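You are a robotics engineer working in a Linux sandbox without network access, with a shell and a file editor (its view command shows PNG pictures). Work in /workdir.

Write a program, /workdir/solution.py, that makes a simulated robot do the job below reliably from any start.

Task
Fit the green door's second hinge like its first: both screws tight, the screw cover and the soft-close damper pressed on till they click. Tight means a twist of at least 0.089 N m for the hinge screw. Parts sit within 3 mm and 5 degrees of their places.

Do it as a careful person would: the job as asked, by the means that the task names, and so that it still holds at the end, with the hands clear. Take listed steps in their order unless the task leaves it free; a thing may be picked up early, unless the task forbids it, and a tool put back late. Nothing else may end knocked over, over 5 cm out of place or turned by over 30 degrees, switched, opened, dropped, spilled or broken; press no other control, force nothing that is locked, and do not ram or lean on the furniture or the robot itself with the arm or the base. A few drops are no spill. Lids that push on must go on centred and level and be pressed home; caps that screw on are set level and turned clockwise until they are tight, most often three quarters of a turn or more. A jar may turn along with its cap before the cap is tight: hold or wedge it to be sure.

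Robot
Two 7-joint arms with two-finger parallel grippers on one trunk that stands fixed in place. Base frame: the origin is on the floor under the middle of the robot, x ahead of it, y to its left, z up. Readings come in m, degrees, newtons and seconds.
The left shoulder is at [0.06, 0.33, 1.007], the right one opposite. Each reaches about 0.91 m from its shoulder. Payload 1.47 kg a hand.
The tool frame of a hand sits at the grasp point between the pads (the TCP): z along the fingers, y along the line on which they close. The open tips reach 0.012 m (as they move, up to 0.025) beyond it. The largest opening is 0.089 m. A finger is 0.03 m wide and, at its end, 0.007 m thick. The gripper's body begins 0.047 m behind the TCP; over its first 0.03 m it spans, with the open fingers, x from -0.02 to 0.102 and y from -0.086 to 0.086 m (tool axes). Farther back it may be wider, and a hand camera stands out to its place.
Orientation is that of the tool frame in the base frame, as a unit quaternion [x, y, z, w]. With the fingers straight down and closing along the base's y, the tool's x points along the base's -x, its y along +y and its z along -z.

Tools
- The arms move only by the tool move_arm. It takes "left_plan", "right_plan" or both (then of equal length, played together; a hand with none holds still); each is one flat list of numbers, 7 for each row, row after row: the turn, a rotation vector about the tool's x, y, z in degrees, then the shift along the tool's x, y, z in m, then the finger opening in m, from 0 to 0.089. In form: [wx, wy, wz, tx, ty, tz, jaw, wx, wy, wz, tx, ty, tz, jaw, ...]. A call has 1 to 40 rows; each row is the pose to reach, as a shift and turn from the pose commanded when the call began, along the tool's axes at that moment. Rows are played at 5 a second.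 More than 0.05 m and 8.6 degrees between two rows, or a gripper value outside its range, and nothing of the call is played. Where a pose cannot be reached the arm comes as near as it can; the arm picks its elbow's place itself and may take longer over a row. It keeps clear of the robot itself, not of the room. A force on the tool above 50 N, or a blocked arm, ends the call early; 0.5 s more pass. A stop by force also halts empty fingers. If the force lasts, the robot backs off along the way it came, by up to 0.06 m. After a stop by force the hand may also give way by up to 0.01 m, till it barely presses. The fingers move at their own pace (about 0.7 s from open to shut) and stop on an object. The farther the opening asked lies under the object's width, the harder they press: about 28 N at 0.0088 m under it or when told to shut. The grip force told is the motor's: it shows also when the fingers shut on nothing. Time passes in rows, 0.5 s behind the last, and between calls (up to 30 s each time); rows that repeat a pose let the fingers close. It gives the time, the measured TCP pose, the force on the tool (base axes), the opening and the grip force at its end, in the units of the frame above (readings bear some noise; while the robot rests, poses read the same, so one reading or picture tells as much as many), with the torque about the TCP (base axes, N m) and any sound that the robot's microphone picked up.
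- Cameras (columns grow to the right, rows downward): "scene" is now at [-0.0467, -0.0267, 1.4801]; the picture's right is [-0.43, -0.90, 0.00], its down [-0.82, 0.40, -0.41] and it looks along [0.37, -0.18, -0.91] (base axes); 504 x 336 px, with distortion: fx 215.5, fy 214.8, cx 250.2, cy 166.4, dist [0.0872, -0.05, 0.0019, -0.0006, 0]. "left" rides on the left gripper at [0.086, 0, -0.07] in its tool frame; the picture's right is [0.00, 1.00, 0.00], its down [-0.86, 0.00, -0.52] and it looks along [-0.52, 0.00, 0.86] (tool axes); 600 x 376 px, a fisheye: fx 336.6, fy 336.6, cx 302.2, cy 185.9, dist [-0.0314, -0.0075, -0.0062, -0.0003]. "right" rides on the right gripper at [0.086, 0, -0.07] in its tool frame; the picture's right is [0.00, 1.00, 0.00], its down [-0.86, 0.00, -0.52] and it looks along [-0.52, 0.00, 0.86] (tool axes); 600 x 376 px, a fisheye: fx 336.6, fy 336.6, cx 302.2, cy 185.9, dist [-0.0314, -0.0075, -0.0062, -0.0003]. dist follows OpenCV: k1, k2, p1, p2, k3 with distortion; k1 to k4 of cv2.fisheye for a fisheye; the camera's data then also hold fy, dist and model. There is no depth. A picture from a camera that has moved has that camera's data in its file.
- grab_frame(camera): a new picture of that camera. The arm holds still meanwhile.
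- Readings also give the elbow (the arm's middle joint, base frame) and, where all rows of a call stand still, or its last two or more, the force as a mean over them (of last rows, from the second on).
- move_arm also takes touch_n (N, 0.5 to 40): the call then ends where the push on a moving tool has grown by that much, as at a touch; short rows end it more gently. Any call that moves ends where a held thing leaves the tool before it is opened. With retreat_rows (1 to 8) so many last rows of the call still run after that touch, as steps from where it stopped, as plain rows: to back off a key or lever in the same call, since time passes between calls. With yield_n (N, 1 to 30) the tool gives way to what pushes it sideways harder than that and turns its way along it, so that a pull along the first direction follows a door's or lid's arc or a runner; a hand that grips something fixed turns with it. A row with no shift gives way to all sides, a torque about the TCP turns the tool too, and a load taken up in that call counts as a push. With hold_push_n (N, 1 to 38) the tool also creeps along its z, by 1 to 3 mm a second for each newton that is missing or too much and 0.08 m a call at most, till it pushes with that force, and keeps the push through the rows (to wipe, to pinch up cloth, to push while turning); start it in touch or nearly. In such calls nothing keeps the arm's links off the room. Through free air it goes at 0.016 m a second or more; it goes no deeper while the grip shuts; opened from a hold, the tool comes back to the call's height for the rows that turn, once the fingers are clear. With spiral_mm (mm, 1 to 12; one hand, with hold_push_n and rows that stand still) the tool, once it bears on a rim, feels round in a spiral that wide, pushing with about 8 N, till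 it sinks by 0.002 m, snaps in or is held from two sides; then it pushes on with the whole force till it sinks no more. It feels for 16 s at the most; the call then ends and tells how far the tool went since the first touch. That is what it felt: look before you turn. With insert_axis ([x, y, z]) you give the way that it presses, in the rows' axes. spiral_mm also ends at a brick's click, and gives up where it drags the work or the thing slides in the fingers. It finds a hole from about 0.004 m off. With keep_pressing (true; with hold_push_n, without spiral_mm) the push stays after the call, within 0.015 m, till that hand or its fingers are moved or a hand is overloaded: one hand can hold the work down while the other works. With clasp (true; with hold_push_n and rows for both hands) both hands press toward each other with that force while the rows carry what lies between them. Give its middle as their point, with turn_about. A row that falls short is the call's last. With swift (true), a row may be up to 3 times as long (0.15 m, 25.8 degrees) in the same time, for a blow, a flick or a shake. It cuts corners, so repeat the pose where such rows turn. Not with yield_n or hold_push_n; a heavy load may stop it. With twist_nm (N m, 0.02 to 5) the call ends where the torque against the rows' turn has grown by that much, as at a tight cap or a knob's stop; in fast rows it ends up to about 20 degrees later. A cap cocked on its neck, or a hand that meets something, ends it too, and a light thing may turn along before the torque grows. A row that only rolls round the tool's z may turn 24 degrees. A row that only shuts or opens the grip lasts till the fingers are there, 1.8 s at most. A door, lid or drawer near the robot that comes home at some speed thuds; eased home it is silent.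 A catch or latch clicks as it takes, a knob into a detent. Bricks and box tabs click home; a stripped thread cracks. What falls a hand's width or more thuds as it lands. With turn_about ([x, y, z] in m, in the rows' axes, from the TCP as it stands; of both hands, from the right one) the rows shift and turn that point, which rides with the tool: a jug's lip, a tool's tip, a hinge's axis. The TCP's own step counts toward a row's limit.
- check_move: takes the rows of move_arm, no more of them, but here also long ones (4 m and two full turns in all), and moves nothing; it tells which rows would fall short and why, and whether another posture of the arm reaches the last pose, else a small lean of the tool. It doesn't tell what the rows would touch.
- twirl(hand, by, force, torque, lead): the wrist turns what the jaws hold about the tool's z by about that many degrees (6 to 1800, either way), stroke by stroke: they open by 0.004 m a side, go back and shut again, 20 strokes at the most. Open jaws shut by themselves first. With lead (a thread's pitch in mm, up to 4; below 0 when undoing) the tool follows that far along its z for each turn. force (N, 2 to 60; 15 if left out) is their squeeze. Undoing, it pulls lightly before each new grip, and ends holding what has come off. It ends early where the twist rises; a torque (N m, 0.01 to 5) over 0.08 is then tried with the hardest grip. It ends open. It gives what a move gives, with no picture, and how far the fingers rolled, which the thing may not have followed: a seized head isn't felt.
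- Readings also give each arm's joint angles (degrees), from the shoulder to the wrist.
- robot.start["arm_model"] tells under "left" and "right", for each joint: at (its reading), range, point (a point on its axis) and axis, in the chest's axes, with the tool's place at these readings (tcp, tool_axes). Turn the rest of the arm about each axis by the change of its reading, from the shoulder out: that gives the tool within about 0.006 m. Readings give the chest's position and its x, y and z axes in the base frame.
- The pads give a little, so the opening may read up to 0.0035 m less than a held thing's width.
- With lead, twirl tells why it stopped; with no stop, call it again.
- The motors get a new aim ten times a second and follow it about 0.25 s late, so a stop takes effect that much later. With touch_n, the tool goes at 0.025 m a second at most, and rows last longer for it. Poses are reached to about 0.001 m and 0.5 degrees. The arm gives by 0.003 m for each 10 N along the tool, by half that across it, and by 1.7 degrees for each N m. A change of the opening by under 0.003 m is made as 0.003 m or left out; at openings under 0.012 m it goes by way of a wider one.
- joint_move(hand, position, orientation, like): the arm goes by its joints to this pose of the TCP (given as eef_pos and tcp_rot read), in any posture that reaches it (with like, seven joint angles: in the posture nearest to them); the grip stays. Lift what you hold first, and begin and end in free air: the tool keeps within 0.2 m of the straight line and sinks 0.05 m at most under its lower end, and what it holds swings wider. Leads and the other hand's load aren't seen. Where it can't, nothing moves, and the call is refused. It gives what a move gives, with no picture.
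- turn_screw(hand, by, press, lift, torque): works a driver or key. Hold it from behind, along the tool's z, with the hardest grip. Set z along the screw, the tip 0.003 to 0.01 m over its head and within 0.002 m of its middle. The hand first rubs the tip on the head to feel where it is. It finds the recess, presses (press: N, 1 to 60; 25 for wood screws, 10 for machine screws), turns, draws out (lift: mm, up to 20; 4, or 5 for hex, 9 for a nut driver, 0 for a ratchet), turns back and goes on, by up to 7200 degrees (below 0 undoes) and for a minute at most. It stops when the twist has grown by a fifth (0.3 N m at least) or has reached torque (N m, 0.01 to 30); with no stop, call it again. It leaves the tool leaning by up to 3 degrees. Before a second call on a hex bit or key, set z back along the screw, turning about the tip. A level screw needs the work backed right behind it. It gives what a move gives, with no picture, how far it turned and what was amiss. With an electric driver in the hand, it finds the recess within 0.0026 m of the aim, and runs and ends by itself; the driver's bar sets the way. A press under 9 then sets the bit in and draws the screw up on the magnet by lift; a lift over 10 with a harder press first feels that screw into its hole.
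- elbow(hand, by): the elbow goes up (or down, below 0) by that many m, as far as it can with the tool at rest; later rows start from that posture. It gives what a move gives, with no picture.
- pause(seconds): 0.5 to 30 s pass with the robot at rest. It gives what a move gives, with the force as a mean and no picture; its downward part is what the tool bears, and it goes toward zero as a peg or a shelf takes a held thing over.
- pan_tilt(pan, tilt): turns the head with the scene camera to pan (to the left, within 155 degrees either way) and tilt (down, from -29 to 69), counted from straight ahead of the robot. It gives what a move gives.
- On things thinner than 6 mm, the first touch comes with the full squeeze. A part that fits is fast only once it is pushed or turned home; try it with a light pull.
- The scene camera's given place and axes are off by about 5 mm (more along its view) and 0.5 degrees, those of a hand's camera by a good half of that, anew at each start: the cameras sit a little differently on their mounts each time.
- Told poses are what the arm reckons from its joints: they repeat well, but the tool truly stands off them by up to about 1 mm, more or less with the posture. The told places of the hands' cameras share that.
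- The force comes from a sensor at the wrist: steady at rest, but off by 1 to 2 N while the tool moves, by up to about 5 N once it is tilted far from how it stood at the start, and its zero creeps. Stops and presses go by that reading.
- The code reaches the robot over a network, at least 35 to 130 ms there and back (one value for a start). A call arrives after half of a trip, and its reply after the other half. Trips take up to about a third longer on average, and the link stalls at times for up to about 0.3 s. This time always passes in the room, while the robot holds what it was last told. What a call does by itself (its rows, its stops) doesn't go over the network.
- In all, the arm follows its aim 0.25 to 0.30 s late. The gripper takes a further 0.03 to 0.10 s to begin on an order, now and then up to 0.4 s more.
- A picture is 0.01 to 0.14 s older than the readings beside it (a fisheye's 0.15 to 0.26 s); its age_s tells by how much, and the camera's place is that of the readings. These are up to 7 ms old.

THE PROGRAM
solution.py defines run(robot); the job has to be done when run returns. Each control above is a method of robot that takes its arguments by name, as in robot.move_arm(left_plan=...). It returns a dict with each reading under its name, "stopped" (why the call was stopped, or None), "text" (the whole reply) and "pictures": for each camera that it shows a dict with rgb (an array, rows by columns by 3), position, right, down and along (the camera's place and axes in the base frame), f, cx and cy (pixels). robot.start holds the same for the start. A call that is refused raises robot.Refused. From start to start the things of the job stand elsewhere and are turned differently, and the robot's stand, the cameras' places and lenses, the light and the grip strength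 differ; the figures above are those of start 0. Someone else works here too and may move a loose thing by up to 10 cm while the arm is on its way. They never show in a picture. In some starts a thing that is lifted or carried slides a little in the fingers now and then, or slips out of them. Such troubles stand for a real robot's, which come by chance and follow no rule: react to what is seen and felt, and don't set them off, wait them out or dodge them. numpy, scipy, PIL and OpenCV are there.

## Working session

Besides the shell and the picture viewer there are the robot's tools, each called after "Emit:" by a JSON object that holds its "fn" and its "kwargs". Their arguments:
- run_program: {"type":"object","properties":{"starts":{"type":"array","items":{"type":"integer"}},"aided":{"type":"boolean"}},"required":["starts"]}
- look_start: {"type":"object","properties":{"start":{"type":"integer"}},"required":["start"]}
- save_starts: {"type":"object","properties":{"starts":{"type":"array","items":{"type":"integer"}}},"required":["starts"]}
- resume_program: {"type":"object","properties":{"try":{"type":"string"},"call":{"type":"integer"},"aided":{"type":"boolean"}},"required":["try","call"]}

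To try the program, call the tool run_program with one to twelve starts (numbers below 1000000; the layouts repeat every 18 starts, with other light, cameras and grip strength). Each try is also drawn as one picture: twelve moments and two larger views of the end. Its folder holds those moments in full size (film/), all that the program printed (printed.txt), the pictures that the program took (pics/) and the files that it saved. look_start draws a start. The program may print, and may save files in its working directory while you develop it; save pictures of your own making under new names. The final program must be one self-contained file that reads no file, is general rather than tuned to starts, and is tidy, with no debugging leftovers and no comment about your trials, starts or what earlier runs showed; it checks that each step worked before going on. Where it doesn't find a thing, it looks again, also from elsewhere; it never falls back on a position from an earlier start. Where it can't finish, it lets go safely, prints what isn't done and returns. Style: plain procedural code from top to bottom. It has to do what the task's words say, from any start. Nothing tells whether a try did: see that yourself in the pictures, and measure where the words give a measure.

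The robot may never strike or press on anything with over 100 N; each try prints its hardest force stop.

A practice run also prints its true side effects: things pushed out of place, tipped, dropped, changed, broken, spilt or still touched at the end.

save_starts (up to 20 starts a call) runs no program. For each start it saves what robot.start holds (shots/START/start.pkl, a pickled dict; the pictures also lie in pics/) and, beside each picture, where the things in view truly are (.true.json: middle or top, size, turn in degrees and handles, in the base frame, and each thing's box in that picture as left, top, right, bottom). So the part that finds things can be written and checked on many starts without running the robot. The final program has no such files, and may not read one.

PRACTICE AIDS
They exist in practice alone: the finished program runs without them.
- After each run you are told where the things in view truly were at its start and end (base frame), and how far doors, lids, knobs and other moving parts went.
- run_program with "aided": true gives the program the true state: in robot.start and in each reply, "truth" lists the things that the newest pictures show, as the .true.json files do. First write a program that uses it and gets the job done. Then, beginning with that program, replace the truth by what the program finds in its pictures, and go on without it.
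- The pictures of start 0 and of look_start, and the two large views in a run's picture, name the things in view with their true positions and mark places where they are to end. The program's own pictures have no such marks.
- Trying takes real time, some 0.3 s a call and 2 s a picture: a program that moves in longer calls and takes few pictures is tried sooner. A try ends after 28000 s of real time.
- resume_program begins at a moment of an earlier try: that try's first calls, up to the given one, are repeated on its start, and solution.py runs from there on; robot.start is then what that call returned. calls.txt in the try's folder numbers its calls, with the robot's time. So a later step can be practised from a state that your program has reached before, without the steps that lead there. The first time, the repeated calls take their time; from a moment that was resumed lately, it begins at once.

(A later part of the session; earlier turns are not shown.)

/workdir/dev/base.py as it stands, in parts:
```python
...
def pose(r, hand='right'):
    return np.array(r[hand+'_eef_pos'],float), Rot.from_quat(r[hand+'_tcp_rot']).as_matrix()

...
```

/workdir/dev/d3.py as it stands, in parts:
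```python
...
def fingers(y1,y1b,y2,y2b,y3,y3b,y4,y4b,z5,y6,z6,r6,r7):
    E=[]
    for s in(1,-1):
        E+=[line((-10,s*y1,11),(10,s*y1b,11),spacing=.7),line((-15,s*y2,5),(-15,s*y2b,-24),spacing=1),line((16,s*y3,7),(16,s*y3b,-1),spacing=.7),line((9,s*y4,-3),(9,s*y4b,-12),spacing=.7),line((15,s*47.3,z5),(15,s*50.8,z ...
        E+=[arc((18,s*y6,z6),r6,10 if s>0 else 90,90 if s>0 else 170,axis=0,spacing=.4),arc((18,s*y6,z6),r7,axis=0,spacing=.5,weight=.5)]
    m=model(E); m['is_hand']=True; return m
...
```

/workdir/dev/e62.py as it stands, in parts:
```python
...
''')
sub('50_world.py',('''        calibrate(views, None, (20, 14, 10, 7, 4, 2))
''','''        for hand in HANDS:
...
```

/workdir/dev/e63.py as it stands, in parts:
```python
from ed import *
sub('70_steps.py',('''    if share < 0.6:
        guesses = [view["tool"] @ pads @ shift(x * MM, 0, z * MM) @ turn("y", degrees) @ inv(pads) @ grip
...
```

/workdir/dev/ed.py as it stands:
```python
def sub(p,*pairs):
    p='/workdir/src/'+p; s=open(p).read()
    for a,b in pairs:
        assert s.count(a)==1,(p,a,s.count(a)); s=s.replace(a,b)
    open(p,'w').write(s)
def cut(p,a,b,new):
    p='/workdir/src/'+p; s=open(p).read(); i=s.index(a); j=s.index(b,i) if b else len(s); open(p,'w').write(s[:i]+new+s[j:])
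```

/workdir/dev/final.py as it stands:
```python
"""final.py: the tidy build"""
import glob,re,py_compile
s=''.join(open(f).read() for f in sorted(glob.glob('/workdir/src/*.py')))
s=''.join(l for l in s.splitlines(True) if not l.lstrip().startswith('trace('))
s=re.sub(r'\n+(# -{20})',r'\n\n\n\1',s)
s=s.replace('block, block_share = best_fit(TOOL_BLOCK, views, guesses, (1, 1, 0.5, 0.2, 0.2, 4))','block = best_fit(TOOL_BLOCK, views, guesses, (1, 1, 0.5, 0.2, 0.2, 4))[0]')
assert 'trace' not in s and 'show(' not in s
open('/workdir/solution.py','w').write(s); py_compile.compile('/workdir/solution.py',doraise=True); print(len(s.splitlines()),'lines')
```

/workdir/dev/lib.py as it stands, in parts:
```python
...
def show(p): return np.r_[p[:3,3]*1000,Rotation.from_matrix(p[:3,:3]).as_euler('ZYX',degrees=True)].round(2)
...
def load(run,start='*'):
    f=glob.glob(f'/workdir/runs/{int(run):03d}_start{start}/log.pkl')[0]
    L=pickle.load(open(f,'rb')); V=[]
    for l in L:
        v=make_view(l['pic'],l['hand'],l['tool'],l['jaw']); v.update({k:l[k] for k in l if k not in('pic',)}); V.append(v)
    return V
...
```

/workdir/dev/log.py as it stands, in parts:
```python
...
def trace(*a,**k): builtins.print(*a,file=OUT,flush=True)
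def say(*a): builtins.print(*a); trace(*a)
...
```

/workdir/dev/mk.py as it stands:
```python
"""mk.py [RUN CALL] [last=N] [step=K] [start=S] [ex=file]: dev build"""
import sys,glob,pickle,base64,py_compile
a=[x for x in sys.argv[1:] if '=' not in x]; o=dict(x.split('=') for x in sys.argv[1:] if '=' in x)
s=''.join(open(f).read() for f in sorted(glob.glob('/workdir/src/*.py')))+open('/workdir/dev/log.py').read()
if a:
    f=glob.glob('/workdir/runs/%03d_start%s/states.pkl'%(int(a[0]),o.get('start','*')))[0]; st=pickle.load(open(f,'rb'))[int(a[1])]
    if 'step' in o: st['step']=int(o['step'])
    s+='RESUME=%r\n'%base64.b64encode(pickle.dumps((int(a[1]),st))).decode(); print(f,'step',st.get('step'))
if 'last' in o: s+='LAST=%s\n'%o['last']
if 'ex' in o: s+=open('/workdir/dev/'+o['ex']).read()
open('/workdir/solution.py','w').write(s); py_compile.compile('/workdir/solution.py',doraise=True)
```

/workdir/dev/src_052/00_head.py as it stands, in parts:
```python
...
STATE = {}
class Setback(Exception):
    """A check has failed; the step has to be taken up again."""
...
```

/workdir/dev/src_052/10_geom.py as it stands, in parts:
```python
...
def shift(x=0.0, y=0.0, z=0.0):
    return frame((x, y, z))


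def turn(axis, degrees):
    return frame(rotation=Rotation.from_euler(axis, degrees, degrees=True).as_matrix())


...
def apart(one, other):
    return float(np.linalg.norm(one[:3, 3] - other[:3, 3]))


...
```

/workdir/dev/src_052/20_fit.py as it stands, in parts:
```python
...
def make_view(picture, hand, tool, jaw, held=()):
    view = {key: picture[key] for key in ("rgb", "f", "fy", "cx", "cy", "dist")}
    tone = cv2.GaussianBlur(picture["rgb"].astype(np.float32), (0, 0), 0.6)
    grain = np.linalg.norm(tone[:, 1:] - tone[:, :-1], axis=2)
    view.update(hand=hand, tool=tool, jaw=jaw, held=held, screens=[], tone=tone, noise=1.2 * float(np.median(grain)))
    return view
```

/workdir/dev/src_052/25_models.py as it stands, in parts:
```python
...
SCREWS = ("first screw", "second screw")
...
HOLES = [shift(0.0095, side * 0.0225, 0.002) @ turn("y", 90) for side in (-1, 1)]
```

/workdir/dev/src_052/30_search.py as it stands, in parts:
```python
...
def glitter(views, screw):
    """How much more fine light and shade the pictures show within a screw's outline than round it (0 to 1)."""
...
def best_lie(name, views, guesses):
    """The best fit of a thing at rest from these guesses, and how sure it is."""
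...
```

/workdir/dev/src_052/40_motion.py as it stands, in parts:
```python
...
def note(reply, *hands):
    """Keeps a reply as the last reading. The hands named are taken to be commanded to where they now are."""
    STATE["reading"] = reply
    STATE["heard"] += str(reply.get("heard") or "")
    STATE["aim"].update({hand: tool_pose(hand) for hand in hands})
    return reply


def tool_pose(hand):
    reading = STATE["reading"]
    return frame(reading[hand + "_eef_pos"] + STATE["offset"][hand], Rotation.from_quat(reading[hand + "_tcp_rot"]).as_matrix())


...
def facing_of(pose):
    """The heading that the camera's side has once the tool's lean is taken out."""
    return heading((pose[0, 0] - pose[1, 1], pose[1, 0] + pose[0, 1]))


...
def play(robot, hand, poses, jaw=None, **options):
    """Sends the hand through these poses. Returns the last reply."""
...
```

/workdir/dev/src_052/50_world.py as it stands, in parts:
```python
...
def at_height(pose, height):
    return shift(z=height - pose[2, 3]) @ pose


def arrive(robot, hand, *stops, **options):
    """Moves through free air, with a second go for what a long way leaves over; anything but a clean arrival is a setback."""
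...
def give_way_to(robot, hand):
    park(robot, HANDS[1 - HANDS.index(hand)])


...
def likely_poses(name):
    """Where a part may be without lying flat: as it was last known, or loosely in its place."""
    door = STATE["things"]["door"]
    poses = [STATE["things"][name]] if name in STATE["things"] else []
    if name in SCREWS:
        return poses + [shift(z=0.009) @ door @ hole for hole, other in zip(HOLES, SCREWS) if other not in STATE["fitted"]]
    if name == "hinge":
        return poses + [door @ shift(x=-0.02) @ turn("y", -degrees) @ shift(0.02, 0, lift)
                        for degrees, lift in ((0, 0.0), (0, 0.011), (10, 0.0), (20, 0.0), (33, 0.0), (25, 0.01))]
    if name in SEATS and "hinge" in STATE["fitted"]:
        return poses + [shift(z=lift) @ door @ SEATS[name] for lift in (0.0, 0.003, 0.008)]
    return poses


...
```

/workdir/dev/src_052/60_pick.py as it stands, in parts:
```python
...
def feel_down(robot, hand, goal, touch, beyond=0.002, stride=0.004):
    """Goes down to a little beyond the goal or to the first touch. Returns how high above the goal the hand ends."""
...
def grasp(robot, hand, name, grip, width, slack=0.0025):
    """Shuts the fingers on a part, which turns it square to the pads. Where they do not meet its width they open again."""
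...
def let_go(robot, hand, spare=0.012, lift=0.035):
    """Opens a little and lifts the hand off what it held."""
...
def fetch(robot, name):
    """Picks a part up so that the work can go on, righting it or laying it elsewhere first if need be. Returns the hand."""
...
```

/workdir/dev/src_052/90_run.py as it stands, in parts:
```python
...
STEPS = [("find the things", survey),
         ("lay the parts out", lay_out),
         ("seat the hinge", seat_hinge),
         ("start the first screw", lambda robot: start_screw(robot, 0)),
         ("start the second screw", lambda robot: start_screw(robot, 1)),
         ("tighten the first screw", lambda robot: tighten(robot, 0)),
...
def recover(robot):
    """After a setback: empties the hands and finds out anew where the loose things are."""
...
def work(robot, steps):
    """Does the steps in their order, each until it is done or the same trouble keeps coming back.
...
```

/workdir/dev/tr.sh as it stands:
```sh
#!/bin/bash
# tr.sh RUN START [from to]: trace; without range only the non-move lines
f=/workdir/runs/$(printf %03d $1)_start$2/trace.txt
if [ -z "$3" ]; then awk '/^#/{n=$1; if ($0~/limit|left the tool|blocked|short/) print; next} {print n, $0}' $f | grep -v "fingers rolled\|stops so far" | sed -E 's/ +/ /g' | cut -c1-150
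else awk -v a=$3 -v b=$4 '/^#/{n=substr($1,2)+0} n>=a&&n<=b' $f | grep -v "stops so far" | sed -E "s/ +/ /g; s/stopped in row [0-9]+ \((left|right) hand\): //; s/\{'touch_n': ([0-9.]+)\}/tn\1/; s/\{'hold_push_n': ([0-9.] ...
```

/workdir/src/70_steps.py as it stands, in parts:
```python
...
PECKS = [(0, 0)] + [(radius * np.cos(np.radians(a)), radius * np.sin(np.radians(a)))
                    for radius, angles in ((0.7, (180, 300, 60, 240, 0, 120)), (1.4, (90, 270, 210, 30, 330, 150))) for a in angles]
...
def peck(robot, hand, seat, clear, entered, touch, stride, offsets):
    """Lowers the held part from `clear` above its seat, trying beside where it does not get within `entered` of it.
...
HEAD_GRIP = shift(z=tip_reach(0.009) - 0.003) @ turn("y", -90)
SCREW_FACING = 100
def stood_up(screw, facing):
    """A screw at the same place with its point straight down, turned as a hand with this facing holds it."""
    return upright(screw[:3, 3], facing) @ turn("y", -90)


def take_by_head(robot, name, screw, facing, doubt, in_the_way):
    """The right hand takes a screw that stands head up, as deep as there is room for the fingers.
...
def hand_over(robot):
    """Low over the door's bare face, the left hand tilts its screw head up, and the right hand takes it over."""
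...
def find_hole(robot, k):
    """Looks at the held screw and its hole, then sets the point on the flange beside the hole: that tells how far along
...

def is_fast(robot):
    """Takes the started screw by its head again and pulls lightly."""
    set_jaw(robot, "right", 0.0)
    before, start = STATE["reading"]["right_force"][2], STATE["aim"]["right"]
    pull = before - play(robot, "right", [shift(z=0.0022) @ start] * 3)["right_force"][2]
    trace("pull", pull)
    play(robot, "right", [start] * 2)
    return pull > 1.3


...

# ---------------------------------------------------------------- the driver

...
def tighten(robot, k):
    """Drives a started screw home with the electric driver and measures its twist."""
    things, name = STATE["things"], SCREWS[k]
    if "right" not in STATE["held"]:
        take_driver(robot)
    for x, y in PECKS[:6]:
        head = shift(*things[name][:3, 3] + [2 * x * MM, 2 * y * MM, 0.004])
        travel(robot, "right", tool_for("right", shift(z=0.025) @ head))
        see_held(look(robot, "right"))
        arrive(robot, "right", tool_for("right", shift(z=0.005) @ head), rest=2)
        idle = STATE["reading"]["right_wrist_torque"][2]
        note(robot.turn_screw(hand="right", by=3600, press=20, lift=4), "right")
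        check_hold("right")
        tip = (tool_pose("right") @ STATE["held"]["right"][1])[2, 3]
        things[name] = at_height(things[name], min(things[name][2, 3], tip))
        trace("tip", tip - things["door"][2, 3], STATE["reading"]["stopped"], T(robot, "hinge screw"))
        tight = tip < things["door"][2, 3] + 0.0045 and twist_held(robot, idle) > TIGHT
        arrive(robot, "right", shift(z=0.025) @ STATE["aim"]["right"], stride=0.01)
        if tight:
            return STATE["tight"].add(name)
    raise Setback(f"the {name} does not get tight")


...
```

```bash
cd /workdir && grep -n "def best_lie" -A22 src/30_search.py; grep -n "def surest" -A4 src/*.py; sed -n 60,120p dev/lib.py; cat dev/log.py | head -70
```

```text
165:def best_lie(name, views, guesses):
166-    """The best fit of a thing at rest from these guesses, and how sure it is."""
167-    up = np.abs(guesses[0][2, :3]).round() if guesses else np.zeros(3)
168-    if name in SCREWS:
169-        freedom = (0.5, 2, 2, 0.1, 0.7, 0.7) if up[0] else (2, 2, 0.5, 0.1, 0.7, 10)
170-        pose, share = best_fit(SCREW, views, guesses, freedom, (3, 2, 1.5, 1.5))
171-        share = 0.55 * (share + glitter(views, pose)) if share else 0.0
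172-        pose = pose if up[0] else shift(*pose[:3, 3]) @ turn("z", heading(pose[:3, 0])) @ turn("y", 12.5)
173-    else:
174-        freedom = (3, 3, 3, 6, 6, 4) if name == "hinge" else np.r_[3 - 2.3 * up, 0.5 + 3.5 * up]
175-        pose, share = best_fit(shape_of(name), views, guesses, freedom)
176-        if shape_of(name) is FALLEN_COVER:
177-            pose = by_its_pockets(views, pose)
178-    sunk = floor_under(pose) - heights(SHAPES[name], pose).min()
179-    return shift(z=sunk if 0 < sunk < 0.004 else 0.0) @ pose, share
180-
181-
182-def locate(name, views, area, floor, lie=np.eye(4)):
183-    """The best pose of a thing that rests on this level within the area, and how sure it is."""
184-    shape, rests = shape_of(name), resting_poses(name, floor, lie)
185-    if name not in SCREWS:
186-        guesses = search(shape, rests, views, area, 0.0015, range(0, 360 if name in ("hinge", "damper") else 180, 4), 10)
187-        guesses = [guess for guess in guesses if has_room(name, guess)][:4]
src/30_search.py:139:def surest(fits):
src/30_search.py-140-    return max(fits, key=lambda fit: fit[1], default=(np.eye(4), 0.0))
src/30_search.py-141-
src/30_search.py-142-
src/30_search.py-143-def best_fit(shape, views, guesses, freedom, reaches=(5, 4, 3, 2, 1.5, 1.5)):
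    return V
def thumb(v,sc=.6,title=''):
    t=cv2.resize(v['rgb'][:,:,::-1],None,fx=sc,fy=sc,interpolation=cv2.INTER_AREA if sc<1 else cv2.INTER_CUBIC); cv2.putText(t,title,(2,12),0,.42,(0,255,255),1); return t


def edge_normals(view, in_lens, edges):
    pixels = to_pixels(view, apply(in_lens, edges[:, :3]))
    along = unit(to_pixels(view, apply(in_lens, edges[:, :3] + 0.0005 * edges[:, 3:6])) - pixels)
    return pixels, along, np.c_[-along[:, 1], along[:, 0]]
SMALL_STEPS = [nudge(1e-5 * np.eye(6)[k]) for k in range(6)]
def cal(s):
    m,D=pickle.load(open('/workdir/dev/cal.pkl','rb'))[s]; STATE['mount']=dict(m); return survey(s),D
def truths(V):
    out={}
    for v in V:
        for t in v['truth'] or []:
            L=out.setdefault(t['name'],[])
            if not any(np.linalg.norm(np.subtract(t['centre'],u['centre']))<.003 for u in L): L.append(t)
    return out
def crop(v,p,half,size=250,title='',gamma=.7):
    u,w=project(v,np.array(p,float)); k=size/(2*half); M=np.array([[k,0,size/2-u*k],[0,k,size/2-w*k]])
    t=cv2.warpAffine((255*(v['rgb'][:,:,::-1]/255.)**gamma).astype(np.uint8),M,(size,size),flags=cv2.INTER_CUBIC); cv2.putText(t,title,(2,12),0,.42,(0,255,255),1); return t

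def behind_fingers(view, points, g=0.0008):
    return hidden_by(grown(finger_boxes(view["jaw"]),g), apply(inv(view["tool"]), points), STATE["mount"][view["hand"]][:3, 3])
def world(s):
    STATE['things']=dict(pickle.load(open('/workdir/dev/world.pkl','rb'))[s]); STATE['bench']=STATE['things']['door'][2,3]-.022; return STATE['things']

trace=print

def sight_lines(view, pixels):
    pixels = np.asarray(pixels, float)
    a, b = (pixels[..., 0] - view["cx"]) / view["f"], (pixels[..., 1] - view["cy"]) / view["fy"]
    bent, k = np.hypot(a, b) + 1e-9, view["dist"]
    angle = bent
    for _ in range(10):
        a2 = angle * angle
        angle = bent / (1 + a2 * (k[0] + a2 * (k[1] + a2 * (k[2] + a2 * k[3]))))
    local = np.stack([np.sin(angle) * a / bent, np.sin(angle) * b / bent, np.cos(angle)], -1)
    return local @ lens_pose(view)[:3, :3].T


def on_level(view, pixels, height):
    """Where the sight lines of these pixels meet a level plane."""
    eye, lines = lens_pose(view)[:3, 3], sight_lines(view, pixels)
    return eye + lines * ((height - eye[2]) / lines[..., 2])[..., None]



# ---- dev logging
import pickle, time, copy, base64, traceback
LOG=[]; STATES={}; RESUME=None; AFTER=None; LAST=None
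np.set_printoptions(precision=4,suppress=True,linewidth=200)
OUT=open('trace.txt','w')
import builtins
def trace(*a,**k): builtins.print(*a,file=OUT,flush=True)
def say(*a): builtins.print(*a); trace(*a)
print=say
def show(p): return np.r_[p[:3,3]*1000,Rotation.from_matrix(p[:3,:3]).as_euler('ZYX',degrees=True)].round(2)
def snap(): return copy.deepcopy({k:v for k,v in STATE.items() if k!='reading'})
class Logged:
    def __init__(s,robot,verbose=1): s.r=robot; s.start=robot.start; s.Refused=robot.Refused; s.n=0; s.verbose=verbose; s.truth=robot.start.get('truth'); s.tag=''
    def __getattr__(s,name):
        f=getattr(s.r,name)
        def g(**k):
            STATES.setdefault(s.n,snap())
            r=f(**k); s.n+=1
            if r.get('truth'): s.truth=r['truth']
            if name=='grab_frame':
                h=k['camera']
                LOG.append(dict(pic=r['pictures'][h],hand=h,tool=tool_pose(h) if h!='scene' else None,jaw=opening(h) if h!='scene' else 0,truth=r.get('truth'),call=s.n,tag=s.tag,
                   tools={x:tool_pose(x) for x in SHOULDER},jaws={x:opening(x) for x in SHOULDER},state=snap()))
                if s.verbose: trace('#%d pic %d %s %s'%(s.n,len(LOG)-1,h,s.tag))
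            elif s.verbose:
                hs=[h for h in SHOULDER if h+'_plan' in k or k.get('hand')==h] or ['right']
                o={a:b for a,b in k.items() if not a.endswith('_plan') and a not in('orientation','like','position','hand')}
                if name=='check_move': trace('#%d check'%s.n,r['text']); return r
                for h in hs:
                    p=frame(r[h+'_eef_pos'],Rotation.from_quat(r[h+'_tcp_rot']).as_matrix())
                    trace('#%d t%.0f %s%s %s p%s f%.0f tilt%.1f F%s T%s jaw%.1f g%.0f q%s e%s %s'%(s.n,r['t'],'' if name=='move_arm' else name+' ',h[0],o or '',(p[:3,3]*1000).round(1),facing_of(p),tilt_of(p),np.round(r[h+'_force'],1),np.round(r[h+'_wrist_torque'],2),r[h+'_gripper_width']*1000,r[h+'_grip_force'],np.round(r[h+'_joint angles']).astype(int),np.round(np.array(r[h+'_elbow'])*100).astype(int),(r['stopped'] or '').replace('the force on the tool changed by as much','TOUCH')[:120 if 'by as much' not in (r['stopped'] or '') else 36]))
                extra={a:b for a,b in r.items() if not a.startswith(('left_','right_','chest','head')) and a not in('t','text','pictures','truth','stopped') and 'joints allow' not in a and 'hardest press' not in a and not a.startswith('stop')}
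                if extra: trace('    ',extra)
            return r
        return g
def dump(): pickle.dump(LOG,open('log.pkl','wb')); pickle.dump(STATES,open('states.pkl','wb'))
def T(robot,name):
    return [(np.round(np.array(t['centre'])*1000,1).tolist(),t.get('tilt'),t.get('yaw')) for t in robot.truth or [] if t['name']==name]
def true_hinge(t): return shift(*t['centre'])@turn('z',t['yaw'])@turn('x',t['tilt'])@shift(0,.0267,-.0045)@turn('z',90)
_run=run
def _marked(k,title,step):
    def g(robot):
        STATE['step']=k; STATES[robot.n]=snap(); trace('== step %d %s at call %d'%(k,title,robot.n)); return step(robot)
    return title,g
def run(robot):
    robot=Logged(robot); STEPS[:]=[_marked(k,*s) for k,s in enumerate(STEPS)][:LAST]
    try:
        if RESUME:
            robot.n,st=pickle.loads(base64.b64decode(RESUME)); STATE.update({'offset':dict.fromkeys(HANDS,np.zeros(3)),'heard':'','fallen':set(),'misses':dict.fromkeys(LOOSE_PARTS,0),'fitted':set(),'tight':set()}); STATE.update(st); had='aim' in STATE; STATE.setdefault('aim',{}); note(robot.start,*(() if had else HANDS))
            if AFTER: AFTER(robot)
            else: work(robot,STEPS[st['step']:])
        else: _run(robot)
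        STATE['step']=STATE.get('step',0)+1
    except Exception: trace(traceback.format_exc()); say(traceback.format_exc()[-200:])
    finally: STATES[robot.n]=snap(); say('== end at call',robot.n,'t',STATE['reading']['t']); dump()
```

```bash
cd /workdir/dev && cat > s80.py <<'EOF'
from lib import *
L=pickle.load(open('/workdir/runs/052_start80/log.pkl','rb'))
idx=[i for i,l in enumerate(L) if l['call']>252]
print(idx[0],len(L))
def views(ids):
    out=[]
    for i in ids:
        l=L[i]; out.append(make_view(l['pic'],l['hand'],l['tool'],l['jaw']))
    return out
for first in (44,64):
  STATE.update(L[first]['state'])
  for n in (4,12):
    V=views(range(first,first+n))
    print([ (L[i]['call'],round(L[i]['tool'][2,3],2)) for i in range(first,first+n)][::4])
    door=STATE['things']['door']
    STATE['things']['damper']=L[40]['state']['things']['damper']; STATE['things']['cover']=L[40]['state']['things']['cover']
    for lift in (0.009,0.0075,0.006,0.005):
        for k in (0,1):
            T=STATE['things']; keep=T.pop('first screw') if k==0 else None
            p,s=best_lie('second screw',V,[shift(z=lift)@door@HOLES[k]])
            if keep is not None: T['first screw']=keep
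            print(first,n,lift,k,round(s,2),show(p)[:3],round(glitter(V,p),2))
print(show(STATE['things']['first screw']))
EOF
python3 s80.py; grep -n "def glitter" -A16 ../src/30_search.py
```

```text
44 224
[(259, np.float64(0.92))]
44 4 0.009 0 0.38 [ 474.33 -177.68  774.25] 0.3
44 4 0.009 1 0.38 [ 473.07 -131.56  774.25] 0.28
44 4 0.0075 0 0.41 [ 473.44 -177.91  774.25] 0.32
44 4 0.0075 1 0.44 [ 472.57 -132.95  774.25] 0.29
44 4 0.006 0 0.43 [ 473.37 -178.01  774.25] 0.33
44 4 0.006 1 0.45 [ 473.27 -132.97  774.25] 0.28
44 4 0.005 0 0.42 [ 473.73 -177.76  769.31] 0.35
44 4 0.005 1 0.45 [ 473.83 -132.63  769.34] 0.36
[(259, np.float64(0.92)), (277, np.float64(0.94)), (294, np.float64(0.9))]
44 12 0.009 0 0.47 [ 473.29 -177.8   774.26] 0.36
44 12 0.009 1 0.36 [ 473.19 -132.24  774.26] 0.28
44 12 0.0075 0 0.5 [ 473.28 -178.08  774.26] 0.36
44 12 0.0075 1 0.4 [ 472.75 -132.98  774.26] 0.3
44 12 0.006 0 0.49 [ 473.27 -177.92  774.25] 0.36
44 12 0.006 1 0.4 [ 473.27 -133.04  774.25] 0.3
44 12 0.005 0 0.47 [ 473.26 -178.    769.43] 0.39
44 12 0.005 1 0.4 [ 473.53 -133.07  769.37] 0.31
[(346, np.float64(0.92))]
64 4 0.009 0 0.32 [ 474.38 -177.62  774.25] 0.21
64 4 0.009 1 0.36 [ 472.11 -132.88  774.26] 0.27
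64 4 0.0075 0 0.35 [ 473.37 -178.23  774.25] 0.22
64 4 0.0075 1 0.41 [ 472.83 -132.87  774.26] 0.26
64 4 0.006 0 0.35 [ 473.73 -178.84  774.25] 0.2
64 4 0.006 1 0.43 [ 473.26 -132.91  774.25] 0.24
64 4 0.005 0 0.39 [ 472.03 -178.19  769.08] 0.28
64 4 0.005 1 0.43 [ 473.76 -132.83  769.31] 0.32
[(346, np.float64(0.92)), (364, np.float64(0.94)), (381, np.float64(0.9))]
64 12 0.009 0 0.44 [ 473.33 -177.83  774.26] 0.33
64 12 0.009 1 0.38 [ 473.32 -133.47  774.25] 0.28
64 12 0.0075 0 0.46 [ 473.38 -178.11  774.25] 0.33
64 12 0.0075 1 0.42 [ 473.25 -133.12  774.25] 0.3
64 12 0.006 0 0.46 [ 473.6  -178.14  774.25] 0.32
64 12 0.006 1 0.44 [ 473.44 -132.91  770.14] 0.35
64 12 0.005 0 0.45 [ 473.29 -178.18  769.09] 0.4
64 12 0.005 1 0.43 [ 473.6  -133.06  769.41] 0.34
[ 473.5  -177.94  770.65  -85.46   89.51  175.46]
105:def glitter(views, screw):
106-    """How much more fine light and shade the pictures show within a screw's outline than round it (0 to 1)."""
107-    rims = [apply(screw, np.vstack([arc((x, 0, 0), radius, axis=0)[:, :3] for x in ends]))
108-            for ends, radius in (((-3.5, 0), 4.2), ((0, 12), 2.1))]
109-    marks = []
110-    for view in views:
111-        free, body = open_pixels(view, SCREW, screw[2, 3] - 0.0005) > 0, np.zeros(view["rgb"].shape[:2], np.uint8)
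112-        for rim in rims:
113-            cv2.fillConvexPoly(body, cv2.convexHull(project(view, rim).round().astype(np.int32)), 1)
114-        fineness = view["f"] * MM / np.linalg.norm(lens_pose(view)[:3, 3] - screw[:3, 3])
115-        away = cv2.distanceTransform(1 - body, cv2.DIST_L2, 3) / fineness
116-        inner, ring = free & (body > 0), free & (away > 3) & (away < 7)
117-        if inner.sum() > max(10, 0.6 * body.sum()) and ring.sum() > 0.5 * inner.sum():
118-            smooth = cv2.GaussianBlur(view["tone"], (0, 0), 1.5 * fineness)
119-            busy = np.minimum(np.linalg.norm(view["tone"] - smooth, axis=2) / (np.linalg.norm(smooth, axis=2) + 25) / 0.15, 1)
120-            marks.append(busy[inner].mean() - busy[ring].mean())
121-    return float(np.median(marks)) if marks else 0.0
```

```bash
cd /workdir/dev && cat > e53.py <<'EOF'
from ed import *
cut('70_steps.py','def is_fast(robot):','# ---------------------------------------------------------------- the driver','''def first_turns(robot, name):
    """Turns the screw that stands in its hole with the fingers, then takes it anew, well down on its head."""
    play(robot, "right", [STATE["aim"]["right"]] * 10, hold_push_n=3)
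    note(robot.twirl(hand="right", by=540, lead=1.8, force=15), "right")
    del STATE["held"]["right"]
    tool, STATE["jaw"]["right"] = tool_pose("right"), 0.015
    STATE["things"][name] = stood_up(at_height(tool, STATE["things"]["door"][2, 3] + 0.009), facing_of(tool))
    feel_down(robot, "right", STATE["things"][name] @ inv(HEAD_GRIP), 2.5, 0.0)
    grasp(robot, "right", name, HEAD_GRIP, 0.009)


def is_fast(robot):
    """Pulls lightly on the held screw. Tells whether its thread has taken."""
    before, start = STATE["reading"]["right_force"][2], STATE["aim"]["right"]
    pull = before - play(robot, "right", [shift(z=0.0022) @ start] * 3)["right_force"][2]
    trace("pull", pull)
    play(robot, "right", [start] * 2)
    return pull > 1.3


def start_screw(robot, k):
    """Stands a screw in its hole and gives it the first turns with the fingers."""
    name, started = SCREWS[k], shift(z=0.0065) @ STATE["things"]["door"] @ HOLES[k]
    screw = STATE["things"][name]
    if screw[2, 0] < -0.8:
        give_way_to(robot, "right")
        take_by_head(robot, name, screw, SCREW_FACING, turn("z", SCREW_FACING)[:3, 0], [])
        if apart(screw, started) < 0.004 and is_fast(robot):
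            let_go(robot, "right")
            STATE["things"][name] = started
            return STATE["fitted"].add(name)
        arrive(robot, "right", shift(z=0.012) @ tool_pose("right"))
    else:
        fetch(robot, name)
        hand_over(robot)
    for offsets in (PECKS[:4], PECKS[:1] + PECKS[4:], PECKS):
        if peck(robot, "right", shift(z=-0.003) @ find_hole(robot, k), 0.0065, 0.0017, 1.5, 0.001, offsets):
            first_turns(robot, name)
            if is_fast(robot):
                STATE["fitted"].add(name)
                return let_go(robot, "right")
    raise Setback(f"the {name} does not take")


''')
sub('70_steps.py',('tip < things["door"][2, 3] + 0.0045','tip < things["door"][2, 3] + 0.006'))
sub('50_world.py',('''        return poses + [shift(z=0.009) @ door @ hole for hole, other in zip(HOLES, SCREWS) if other not in STATE["fitted"]]''',
'''        holes = [door @ hole for hole, other in zip(HOLES, SCREWS) if other not in STATE["fitted"]]
        return poses + [shift(z=lift) @ hole for hole in holes for lift in (0.009, 0.0065)]'''))
sub('30_search.py',('''    return shift(z=sunk if 0 < sunk < 0.004 else 0.0) @ pose, share''',
'''    in_a_hole = name in SCREWS and pose[2, 0] < -0.8
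    return shift(z=sunk if 0 < sunk < 0.004 and not in_a_hole else 0.0) @ pose, share'''))
EOF
cat ed.py; python3 e53.py; cd ..; diff -r src dev/src_052 | grep -c '^[<>]'; sed -n '/^def find_hole/,/^TIGHT/p' src/70_steps.py | tail -22; grep -n "def apart" -A3 src/10_geom.py; for f in runs/052_start*/trace.txt; do echo -n "$f "; grep " twirl " $f | head -1 | cut -c1-30; done
```

```text
def sub(p,*pairs):
    p='/workdir/src/'+p; s=open(p).read()
    for a,b in pairs:
        assert s.count(a)==1,(p,a,s.count(a)); s=s.replace(a,b)
    open(p,'w').write(s)
def cut(p,a,b,new):
    p='/workdir/src/'+p; s=open(p).read(); i=s.index(a); j=s.index(b,i) if b else len(s); open(p,'w').write(s[:i]+new+s[j:])
32
        give_way_to(robot, "right")
        take_by_head(robot, name, screw, SCREW_FACING, turn("z", SCREW_FACING)[:3, 0], [])
        if apart(screw, started) < 0.004 and is_fast(robot):
            let_go(robot, "right")
            STATE["things"][name] = started
            return STATE["fitted"].add(name)
        arrive(robot, "right", shift(z=0.012) @ tool_pose("right"))
    else:
        fetch(robot, name)
        hand_over(robot)
    for offsets in (PECKS[:4], PECKS[:1] + PECKS[4:], PECKS):
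        if peck(robot, "right", shift(z=-0.003) @ find_hole(robot, k), 0.0065, 0.0017, 1.5, 0.001, offsets):
            first_turns(robot, name)
            if is_fast(robot):
                STATE["fitted"].add(name)
                return let_go(robot, "right")
    raise Setback(f"the {name} does not take")


# ---------------------------------------------------------------- the driver

TIGHT = 0.089
46:def apart(one, other):
47-    return float(np.linalg.norm(one[:3, 3] - other[:3, 3]))
48-
49-
runs/052_start50/trace.txt #175 t387 twirl r {'by': 540, 
runs/052_start67/trace.txt #193 t394 twirl r {'by': 540, 
runs/052_start72/trace.txt #162 t353 twirl r {'by': 540, 
runs/052_start73/trace.txt #219 t472 twirl r {'by': 540, 
runs/052_start74/trace.txt #144 t293 twirl r {'by': 540, 
runs/052_start76/trace.txt #161 t344 twirl r {'by': 540, 
runs/052_start78/trace.txt #168 t337 twirl r {'by': 540, 
runs/052_start79/trace.txt #180 t391 twirl r {'by': 540, 
runs/052_start80/trace.txt #208 t448 twirl r {'by': 540, 
runs/052_start81/trace.txt #159 t331 twirl r {'by': 540, 
```

```bash
cd /workdir && dev/tr.sh 52 74 140 147 | cut -c1-140; cat > dev/x53.py <<'EOF'
def AFTER(robot):
    first_turns(robot, "first screw"); say("fast", is_fast(robot)); let_go(robot, "right")
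    say(show(STATE["things"]["first screw"]), T(robot, "hinge screw"))
    del STATE["things"]["first screw"]
    recover(robot)
    say(show(STATE["things"]["first screw"]))
    say(work(robot, [STEPS[3], STEPS[5]]))
EOF
python3 dev/mk.py 52 142 start=74 ex=x53.py
```

```text
#140 t258 r p[423.7 -22. 805.1] f100 tilt0.4 F[ 0.4 0. -0.5] T[ 0.01 0.07 -0.01] jaw8.7 g28 q[ 8 19 33 126 -16 40 -48] e[ 19 -28 127] 
#141 t259 r p[423.6 -26.5 805. ] f100 tilt0.3 F[ 0.4 0.1 -0.4] T[-0.02 0.07 -0.01] jaw8.7 g28 q[ 7 18 33 126 -16 39 -48] e[ 19 -28 127] 
#142 t261 r tn1.5 p[423.8 -26.7 799.1] f100 tilt0.3 F[ 0.1 -0.3 0. ] T[0.04 0.05 0. ] jaw8.7 g28 q[ 7 19 33 127 -17 38 -48] e[ 19 -29 127] T
peck 0 0 0.4 [-0.4 0.15 -0.04 0.1 0.23 0.18]
#143 t264 r push3 p[423.8 -26.6 799. ] f100 tilt0.1 F[-0.5 -0.7 2.1] T[-0.01 0.07 0. ] jaw8.7 g28 q[ 7 19 33 127 -17 38 -48] e[ 19 -29 127] 
#144 t293 twirl r {'by': 540, 'lead': 1.8, 'force': 15} p[424.1 -27.6 796.7] f-80 tilt0.1 F[ 0.1 0.1 -0.2] T[0. 0.01 0. ] jaw14.8 g0 q[ 38 1
 {'fingers rolled': 540.0, 'strokes': 4}
#145 t294 r p[424.1 -27.5 796.7] f-80 tilt0.1 F[ 0.2 0.2 -0.2] T[-0.01 0.02 0. ] jaw8.7 g28 q[ 38 16 2 128 -1 36 121] e[ 16 -25 127] 
#146 t296 r p[424.1 -27.5 796.7] f-80 tilt0.1 F[ 1.2 1.2 -5.6] T[ 0.01 -0.03 0. ] jaw8.7 g28 q[ 38 16 2 128 -1 36 121] e[ 16 -25 127] 
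pull 5.3999999999999995
#147 t296 r p[424.1 -27.5 796.7] f-80 tilt0.1 F[ 0.9 0.8 -6.1] T[0.01 0.01 0.01] jaw8.7 g27 q[ 38 16 2 128 -1 36 121] e[ 16 -25 127] 
/workdir/runs/052_start74/states.pkl step 3
```

Emit:
{"fn": "resume_program", "kwargs": {"try": "052_start74", "call": 142, "aided": true}}

```text
start 74: the program ran to its end; ended at 517 s after 110 calls; force stops 0; side effects: dh block power is still touched; picture: runs/053_start74/film.png
truly, at the start (base frame, m): loose cup hinge middle [0.263, -0.186, 0.752], turned -2.0 degrees; hinge screw middle [0.334, 0.18, 0.744], turned 178.0 degrees; hinge screw middle [0.347, -0.109, 0.743], turned -160.0 degrees; hinge screw cover middle [0.349, -0.03, 0.745], turned 92.0 degrees; soft-close damper middle [0.27, 0.022, 0.751], turned -144.0 degrees; electric cross screwdriver middle [0.552, -0.181, 0.899], turned -91.0 degrees; handover label middle [0.433, 0.385, 0.8], turned -90.0 degrees; way bar (green end pushed in: it drives in; red: o middle [0.547, -0.181, 0.848], slid to 0.005 (shut -0.005, open 0.005); label feeder middle [0.474, 0.385, 0.77], turned -90.0 degrees; electric cross screwdriver shaft middle [0.552, -0.181, 0.795], turned to 0.0 degrees (shut 0.0, open 360.0); tool block middle [0.553, -0.181, 0.775], turned -91.0 degrees; hinge leaflet middle [0.709, 0.035, 0.873], turned -90.0 degrees; handover box right inner wall middle [0.357, 0.482, 0.741], turned to -0.0 degrees (shut 90.0, open 0.0); handover box right wall top middle [0.357, 0.514, 0.741], turned to -0.0 degrees (shut 90.0, open 0.0)
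truly, at the end (base frame, m): loose cup hinge middle [0.388, -0.005, 0.767], turned -90.0 degrees; hinge screw middle [0.424, -0.028, 0.76], turned 143.0 degrees; hinge screw middle [0.416, -0.042, 0.771], turned -92.0 degrees; hinge screw cover middle [0.325, 0.081, 0.745], turned 180.0 degrees; soft-close damper middle [0.27, 0.022, 0.751], turned -144.0 degrees; electric cross screwdriver middle [0.422, -0.028, 0.941], turned -89.0 degrees; way bar (green end pushed in: it drives in; red: o middle [0.417, -0.028, 0.89], slid to 0.005 (shut -0.005, open 0.005); electric cross screwdriver shaft middle [0.423, -0.028, 0.837], turned to -1301.5 degrees (shut 0.0, open 360.0); tool block middle [0.552, -0.182, 0.775], turned -91.0 degrees; handover box right outer wall middle [0.357, 0.547, 0.741], turned to -0.0 degrees (shut 90.0, open 0.0); handover label middle [0.433, 0.385, 0.8], turned -90.0 degrees; handover box right wall top middle [0.357, 0.514, 0.741], turned to -0.0 degrees (shut 90.0, open 0.0); handover box right back ear middle [0.437, 0.557, 0.741], turned to 0.0 degrees (shut 90.0, open 0.0); handover box right inner wall middle [0.357, 0.482, 0.741], turned to -0.0 degrees (shut 90.0, open 0.0); hinge leaflet middle [0.709, 0.035, 0.873], turned -90.0 degrees; handover box middle [0.357, 0.66, 0.741], turned -90.0 degrees
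truly, parts that move: way bar (green end pushed in: it drives in; red: o slides from -5 (shut) to 5 (open) mm: 5 at the start, 5 to 5 on the way, 5 at the end; electric cross screwdriver shaft turns from 0 (shut) to 360 (open) degrees: 0 at the start, -1303.6 to 0 on the way, -1301.5 at the end; handover box right inner wall turns from 90 (shut) to 0 (open) degrees: -0 at the start, -0 to -0 on the way, -0 at the end; handover box right wall top turns from 90 (shut) to 0 (open) degrees: -0 at the start, -0 to -0 on the way, -0 at the end; handover box right outer wall turns from 90 (shut) to 0 (open) degrees: -0 at the start, -0 to -0 on the way, -0 at the end; handover box right back ear turns from 90 (shut) to 0 (open) degrees: 0 at the start, 0 to 0 on the way, 0 at the end; handover box right front ear turns from 90 (shut) to 0 (open) degrees: -0 at the start, -0 to -0 on the way, -0 at the end; handover box back wall turns from 90 (shut) to 0 (open) degrees: -0 at the start, -0 to -0 on the way, -0 at the end
fast True
[424.16 -27.36 771.01  49.83  89.89 -49.83] [([424.0, -28.0, 767.0], 0, 78.0), ([483.0, 126.0, 765.0], 78, 73.0)]
[485.1  124.13 766.26 126.31  12.5    0.  ]
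[]
== end at call 252 t 516.6
```

```bash
cd /workdir && dev/tr.sh 53 74 143 152 | cut -c1-150;  dev/tr.sh 53 74 | cut -c1-170
```

```text
#143 t264 r push3 p[423.8 -26.7 799.1] f100 tilt0.1 F[-0.5 -0.7 2.1] T[-0.01 0.07 0. ] jaw8.7 g28 q[ 7 19 33 127 -17 38 -48] e[ 19 -28 127] 
#144 t293 twirl r {'by': 540, 'lead': 1.8, 'force': 15} p[423.9 -27.5 796.6] f-80 tilt0.2 F[ 0.1 0.1 -0.2] T[0. 0.01 0. ] jaw14.8 g0 q[ 38 16 2 128 -1
 {'fingers rolled': 540.0, 'strokes': 4}
#145 t294 r tn2.5 p[424. -27.5 793.6] f-80 tilt0.2 F[ 0.1 -0.1 -0.4] T[ 0.02 0.03 -0.01] jaw14.8 g0 q[ 38 17 2 128 -1 36 121] e[ 16 -25 127] 
#146 t295 r p[424. -27.5 793.5] f-80 tilt0.1 F[ 0.3 0.1 -0.5] T[0.03 0.02 0. ] jaw8.7 g27 q[ 38 17 2 128 -1 36 121] e[ 16 -25 127] 
#147 t296 r p[424. -27.5 793.5] f-80 tilt0.1 F[ 1.5 1.2 -5.9] T[0.03 0. 0.01] jaw8.7 g28 q[ 38 16 2 128 -1 36 121] e[ 16 -25 127] 
pull 5.4
#148 t298 r p[424. -27.5 793.5] f-80 tilt0.1 F[ 0.7 0.7 -6.4] T[ 0.01 -0.01 0. ] jaw8.7 g28 q[ 38 17 2 128 -1 36 121] e[ 16 -25 127] 
fast True
#149 t299 r p[424.1 -27.5 793.6] f-80 tilt0.1 F[ 0.1 -0.2 -0.3] T[0.03 0.03 0. ] jaw20.7 g0 q[ 38 17 2 128 -1 36 121] e[ 16 -25 127] 
#150 t300 r p[424. -27.7 831.1] f-80 tilt0.0 F[ 0.2 -0.2 -0.4] T[0.04 0.05 0. ] jaw20.7 g0 q[ 38 12 2 126 -1 42 121] e[ 15 -26 128] 
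#151 t301 r p[424.3 -27.1 828.4] f-80 tilt0.2 F[ 0.2 -0.1 -0.5] T[0.03 0.04 0. ] jaw20.7 g0 q[ 38 12 2 126 -1 41 121] e[ 15 -26 128] 
[424.16 -27.36 771.01 49.83 89.89 -49.83] [([424.0, -28.0, 767.0], 0, 78.0), ([483.0, 126.0, 765.0], 78, 73.0)]
#152 t303 pause r {'seconds': 1.0} p[424.3 -27.1 828.5] f-80 tilt0.2 F[ 0.1 -0.1 -0.5] T[0.02 0.03 0. ] jaw20.7 g0 q[ 38 12 2 126 -1 41 121] e[ 15 -26
#147 pull 5.4
#148 fast True
#151 [424.16 -27.36 771.01 49.83 89.89 -49.83] [([424.0, -28.0, 767.0], 0, 78.0), ([483.0, 126.0, 765.0], 78, 73.0)]
#155 way 0.92 []
#159 way 0.92 []
#164 way 0.92 []
#168 way 0.92 []
#170 found damper 0.56 0.3 0.26 0.26 [265.79 28.09 739.98 -53.32 -0.02 -0.11]
#170 found cover 0.71 0.17 0.15 0.2 [324.13 81.25 740.05 89.77 -0.18 0.11]
#170 found first screw 0.41 0.52 0.25 0.23 0.22 0.57 [485.1 124.13 766.26 126.31 12.5 0. ]
#170 found second screw 0.41 0.52 0.25 0.23 0.22 0.3 [424.06 -27.02 770.41 74.87 89.98 74.81]
#170 [485.1 124.13 766.26 126.31 12.5 0. ]
#170 == step 3 start the first screw at call 170
#172 way 0.862 []
#174 first screw seen 0.74 [485.19 123.33 766.4 125.28 12.5 0. ]
#174 way 0.817 []
#176 first screw seen 0.75 [485.22 122.94 766.49 126.34 12.5 0. ]
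#181 way 0.799 []
#184 held first screw 0.75 [ 0.36 -0.11 0.32 0.01 0. 0. ]
#186 way 0.875 []
#188 offered 0.51 [-1.13 -0.39 0.98 0.01 -0.02 0. ]
#197 way 0.816 []
#198 way 0.823 []
#200 held first screw 0.71 [-0.03 -0.09 -0.1 -0.03 -0.05 0. ]
#200 fixed hinge 0.63 [-0.3 -0.49 0.07 -0.34 -0.03 -0. ]
#203 flange 0.007934070468976318
#207 peck 0 0 3.9 [-3.92 0.37 0.05 0.15 -0.18 0.02]
#211 peck -0.7 8.572527594031472e-17 4.3 [-4.26 -1.12 0.1 -0.05 0.41 0.02]
#215 peck 0.35000000000000003 -0.606217782649107 4.1 [-4.12 0.69 0.52 0.15 -0.18 0.02]
#219 peck 0.35000000000000003 0.606217782649107 3.2 [-3.2 0.37 -0.93 -0.32 0.03 0.02]
#220 way 0.831 []
#222 slid? 0.34 0.44 [ 3.9 0.19 -1.55 0.03 16.23 0.01]
#222 held first screw 0.34 [-0.5 0.18 0.62 0. -0. 0. ]
#222 fixed hinge 0.63 [-0.08 -0.66 0.06 -0.24 -0.22 -0. ]
#225 flange 0.0016027145759596184
#229 peck 0 0 1.6 [-1.58 0.69 -0.04 0.18 0.15 0.02]
#234 pull 3.8
#237 == step 5 tighten the first screw at call 237
#239 way 1.016 []
#241 driver 0.8517961882496522 [ 553.12 -180.14 746.05 -1.02 -0.39 0.2 ]
#245 way 1.005 []
#247 held driver 0.81 [ 0.01 -0.18 -0.37 0.05 0.26 -0.1 ]
#249 {'heard': 'click', 'turned': 0.0}
#249 tip 0.0031930716584318564 the twist has grown [([424.0, -28.0, 760.0], 0, 144.0), ([416.0, -42.0, 771.0], 167, -92.0)]
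#252 []
#252 == end at call 252 t 516.6
```

```bash
cd /workdir/dev && cat > e54.py <<'EOF'
from ed import *
sub('70_steps.py',('''    name, started = SCREWS[k], shift(z=0.0065) @ STATE["things"]["door"] @ HOLES[k]
    screw = STATE["things"][name]
    if screw[2, 0] < -0.8:''','''    things, name, other = STATE["things"], SCREWS[k], SCREWS[1 - k]
    started = shift(z=0.0065) @ things["door"] @ HOLES[k]
    if apart(things[other], started) < 0.004:
        # The two are alike: the one that already stands in this hole is the one for it.
        things[name], things[other] = things[other], things[name]
    screw = things[name]
    if screw[2, 0] < -0.8:'''),
('''            STATE["things"][name] = started
''','''            things[name] = started
'''))
EOF
python3 e54.py; cd ..; python3 dev/mk.py 52 142 start=74 ex=x53.py
```

```text
/workdir/runs/052_start74/states.pkl step 3
```

Emit:
{"fn": "resume_program", "kwargs": {"try": "052_start74", "call": 142, "aided": true}}

```text
start 74: the program ran to its end; ended at 415 s after 55 calls; force stops 0; side effects: dh block power is still touched; picture: runs/054_start74/film.png
truly, at the start (base frame, m): loose cup hinge middle [0.263, -0.186, 0.752], turned -2.0 degrees; hinge screw middle [0.334, 0.18, 0.744], turned 178.0 degrees; hinge screw middle [0.347, -0.109, 0.743], turned -160.0 degrees; hinge screw cover middle [0.349, -0.03, 0.745], turned 92.0 degrees; soft-close damper middle [0.27, 0.022, 0.751], turned -144.0 degrees; electric cross screwdriver middle [0.552, -0.181, 0.899], turned -91.0 degrees; handover label middle [0.433, 0.385, 0.8], turned -90.0 degrees; way bar (green end pushed in: it drives in; red: o middle [0.547, -0.181, 0.848], slid to 0.005 (shut -0.005, open 0.005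); label feeder middle [0.474, 0.385, 0.77], turned -90.0 degrees; electric cross screwdriver shaft middle [0.552, -0.181, 0.795], turned to 0.0 degrees (shut 0.0, open 360.0); tool block middle [0.553, -0.181, 0.775], turned -91.0 degrees; hinge leaflet middle [0.709, 0.035, 0.873], turned -90.0 degrees; handover box right inner wall middle [0.357, 0.482, 0.741], turned to -0.0 degrees (shut 90.0, open 0.0); handover box right wall top middle [0.357, 0.514, 0.741], turned to -0.0 degrees (shut 90.0, open 0.0)
truly, at the end (base frame, m): loose cup hinge middle [0.388, -0.005, 0.767], turned -90.0 degrees; hinge screw middle [0.424, -0.028, 0.76], turned 143.0 degrees; hinge screw middle [0.483, 0.126, 0.765], turned 73.0 degrees; hinge screw cover middle [0.325, 0.081, 0.745], turned 180.0 degrees; soft-close damper middle [0.27, 0.022, 0.751], turned -144.0 degrees; electric cross screwdriver middle [0.422, -0.028, 0.942], turned -88.0 degrees; way bar (green end pushed in: it drives in; red: o middle [0.418, -0.028, 0.892], slid to 0.005 (shut -0.005, open 0.005); electric cross screwdriver shaft middle [0.424, -0.027, 0.838], turned to -1394.4 degrees (shut 0.0, open 360.0); tool block middle [0.552, -0.181, 0.775], turned -91.0 degrees; handover label middle [0.433, 0.385, 0.8], turned -90.0 degrees; handover box right outer wall middle [0.357, 0.547, 0.741], turned to -0.0 degrees (shut 90.0, open 0.0); handover box right wall top middle [0.357, 0.514, 0.741], turned to -0.0 degrees (shut 90.0, open 0.0); handover box right back ear middle [0.437, 0.557, 0.741], turned to 0.0 degrees (shut 90.0, open 0.0); handover box right inner wall middle [0.357, 0.482, 0.741], turned to -0.0 degrees (shut 90.0, open 0.0); hinge leaflet middle [0.709, 0.035, 0.873], turned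 -90.0 degrees; handover box middle [0.357, 0.66, 0.741], turned -90.0 degrees
truly, parts that move: way bar (green end pushed in: it drives in; red: o slides from -5 (shut) to 5 (open) mm: 5 at the start, 5 to 5 on the way, 5 at the end; electric cross screwdriver shaft turns from 0 (shut) to 360 (open) degrees: 0 at the start, -1394.4 to 0 on the way, -1394.4 at the end; handover box right inner wall turns from 90 (shut) to 0 (open) degrees: -0 at the start, -0 to -0 on the way, -0 at the end; handover box right wall top turns from 90 (shut) to 0 (open) degrees: -0 at the start, -0 to -0 on the way, -0 at the end; handover box right outer wall turns from 90 (shut) to 0 (open) degrees: -0 at the start, -0 to -0 on the way, -0 at the end; handover box right back ear turns from 90 (shut) to 0 (open) degrees: 0 at the start, 0 to 0 on the way, 0 at the end; handover box right front ear turns from 90 (shut) to 0 (open) degrees: -0 at the start, -0 to -0 on the way, -0 at the end; handover box back wall turns from 90 (shut) to 0 (open) degrees: -0 at the start, -0 to -0 on the way, -0 at the end
fast True
[424.16 -27.36 771.01  49.83  89.89 -49.83] [([424.0, -28.0, 767.0], 0, 78.0), ([483.0, 126.0, 765.0], 78, 73.0)]
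[484.51 123.58 766.25 123.08  12.5    0.  ]
[]
== end at call 197 t 414.5
```

```bash
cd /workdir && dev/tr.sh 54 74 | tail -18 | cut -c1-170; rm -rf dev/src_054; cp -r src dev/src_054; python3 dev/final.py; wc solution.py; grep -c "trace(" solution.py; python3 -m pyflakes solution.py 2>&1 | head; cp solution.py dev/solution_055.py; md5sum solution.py
```

```text
#169 found damper 0.57 0.29 0.27 0.24 [265.39 27.83 739.99 -53.84 -0.03 -0.18]
#169 found cover 0.71 0.17 0.18 0.18 [324.09 81.07 740.05 89.9 -0.21 0.12]
#169 found first screw 0.41 0.48 0.18 0.24 0.21 0.64 [484.51 123.58 766.25 123.08 12.5 0. ]
#169 found second screw 0.41 0.48 0.18 0.24 0.21 0.2 [423.64 -26.93 770.4 6.08 89.99 6.02]
#169 [484.51 123.58 766.25 123.08 12.5 0. ]
#169 == step 3 start the first screw at call 169
#172 way 0.815 []
#174 offered 0.76 [ 0.01 0.54 0.48 -0.02 -0.02 0. ]
#178 pull 5.1
#181 == step 5 tighten the first screw at call 181
#183 way 1.016 []
#185 driver 0.8867781446997253 [ 553.28 -179.73 745.89 -0.83 -0.41 0.25]
#189 way 1.003 []
#191 held driver 0.79 [-0.18 -0.15 0.36 -0.04 0.06 -0.08]
#193 {'heard': 'click', 'turned': 0.0}
#193 tip 0.0031258097648568794 the twist has grown [([424.0, -28.0, 760.0], 0, 143.0), ([483.0, 126.0, 765.0], 78, 73.0)]
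#197 []
#197 == end at call 197 t 414.5
1809 lines
 1809 12407 92817 solution.py
0
python3.13: No module named pyflakes
a978bdf5e574386aa2704043b44001ad  solution.py
```

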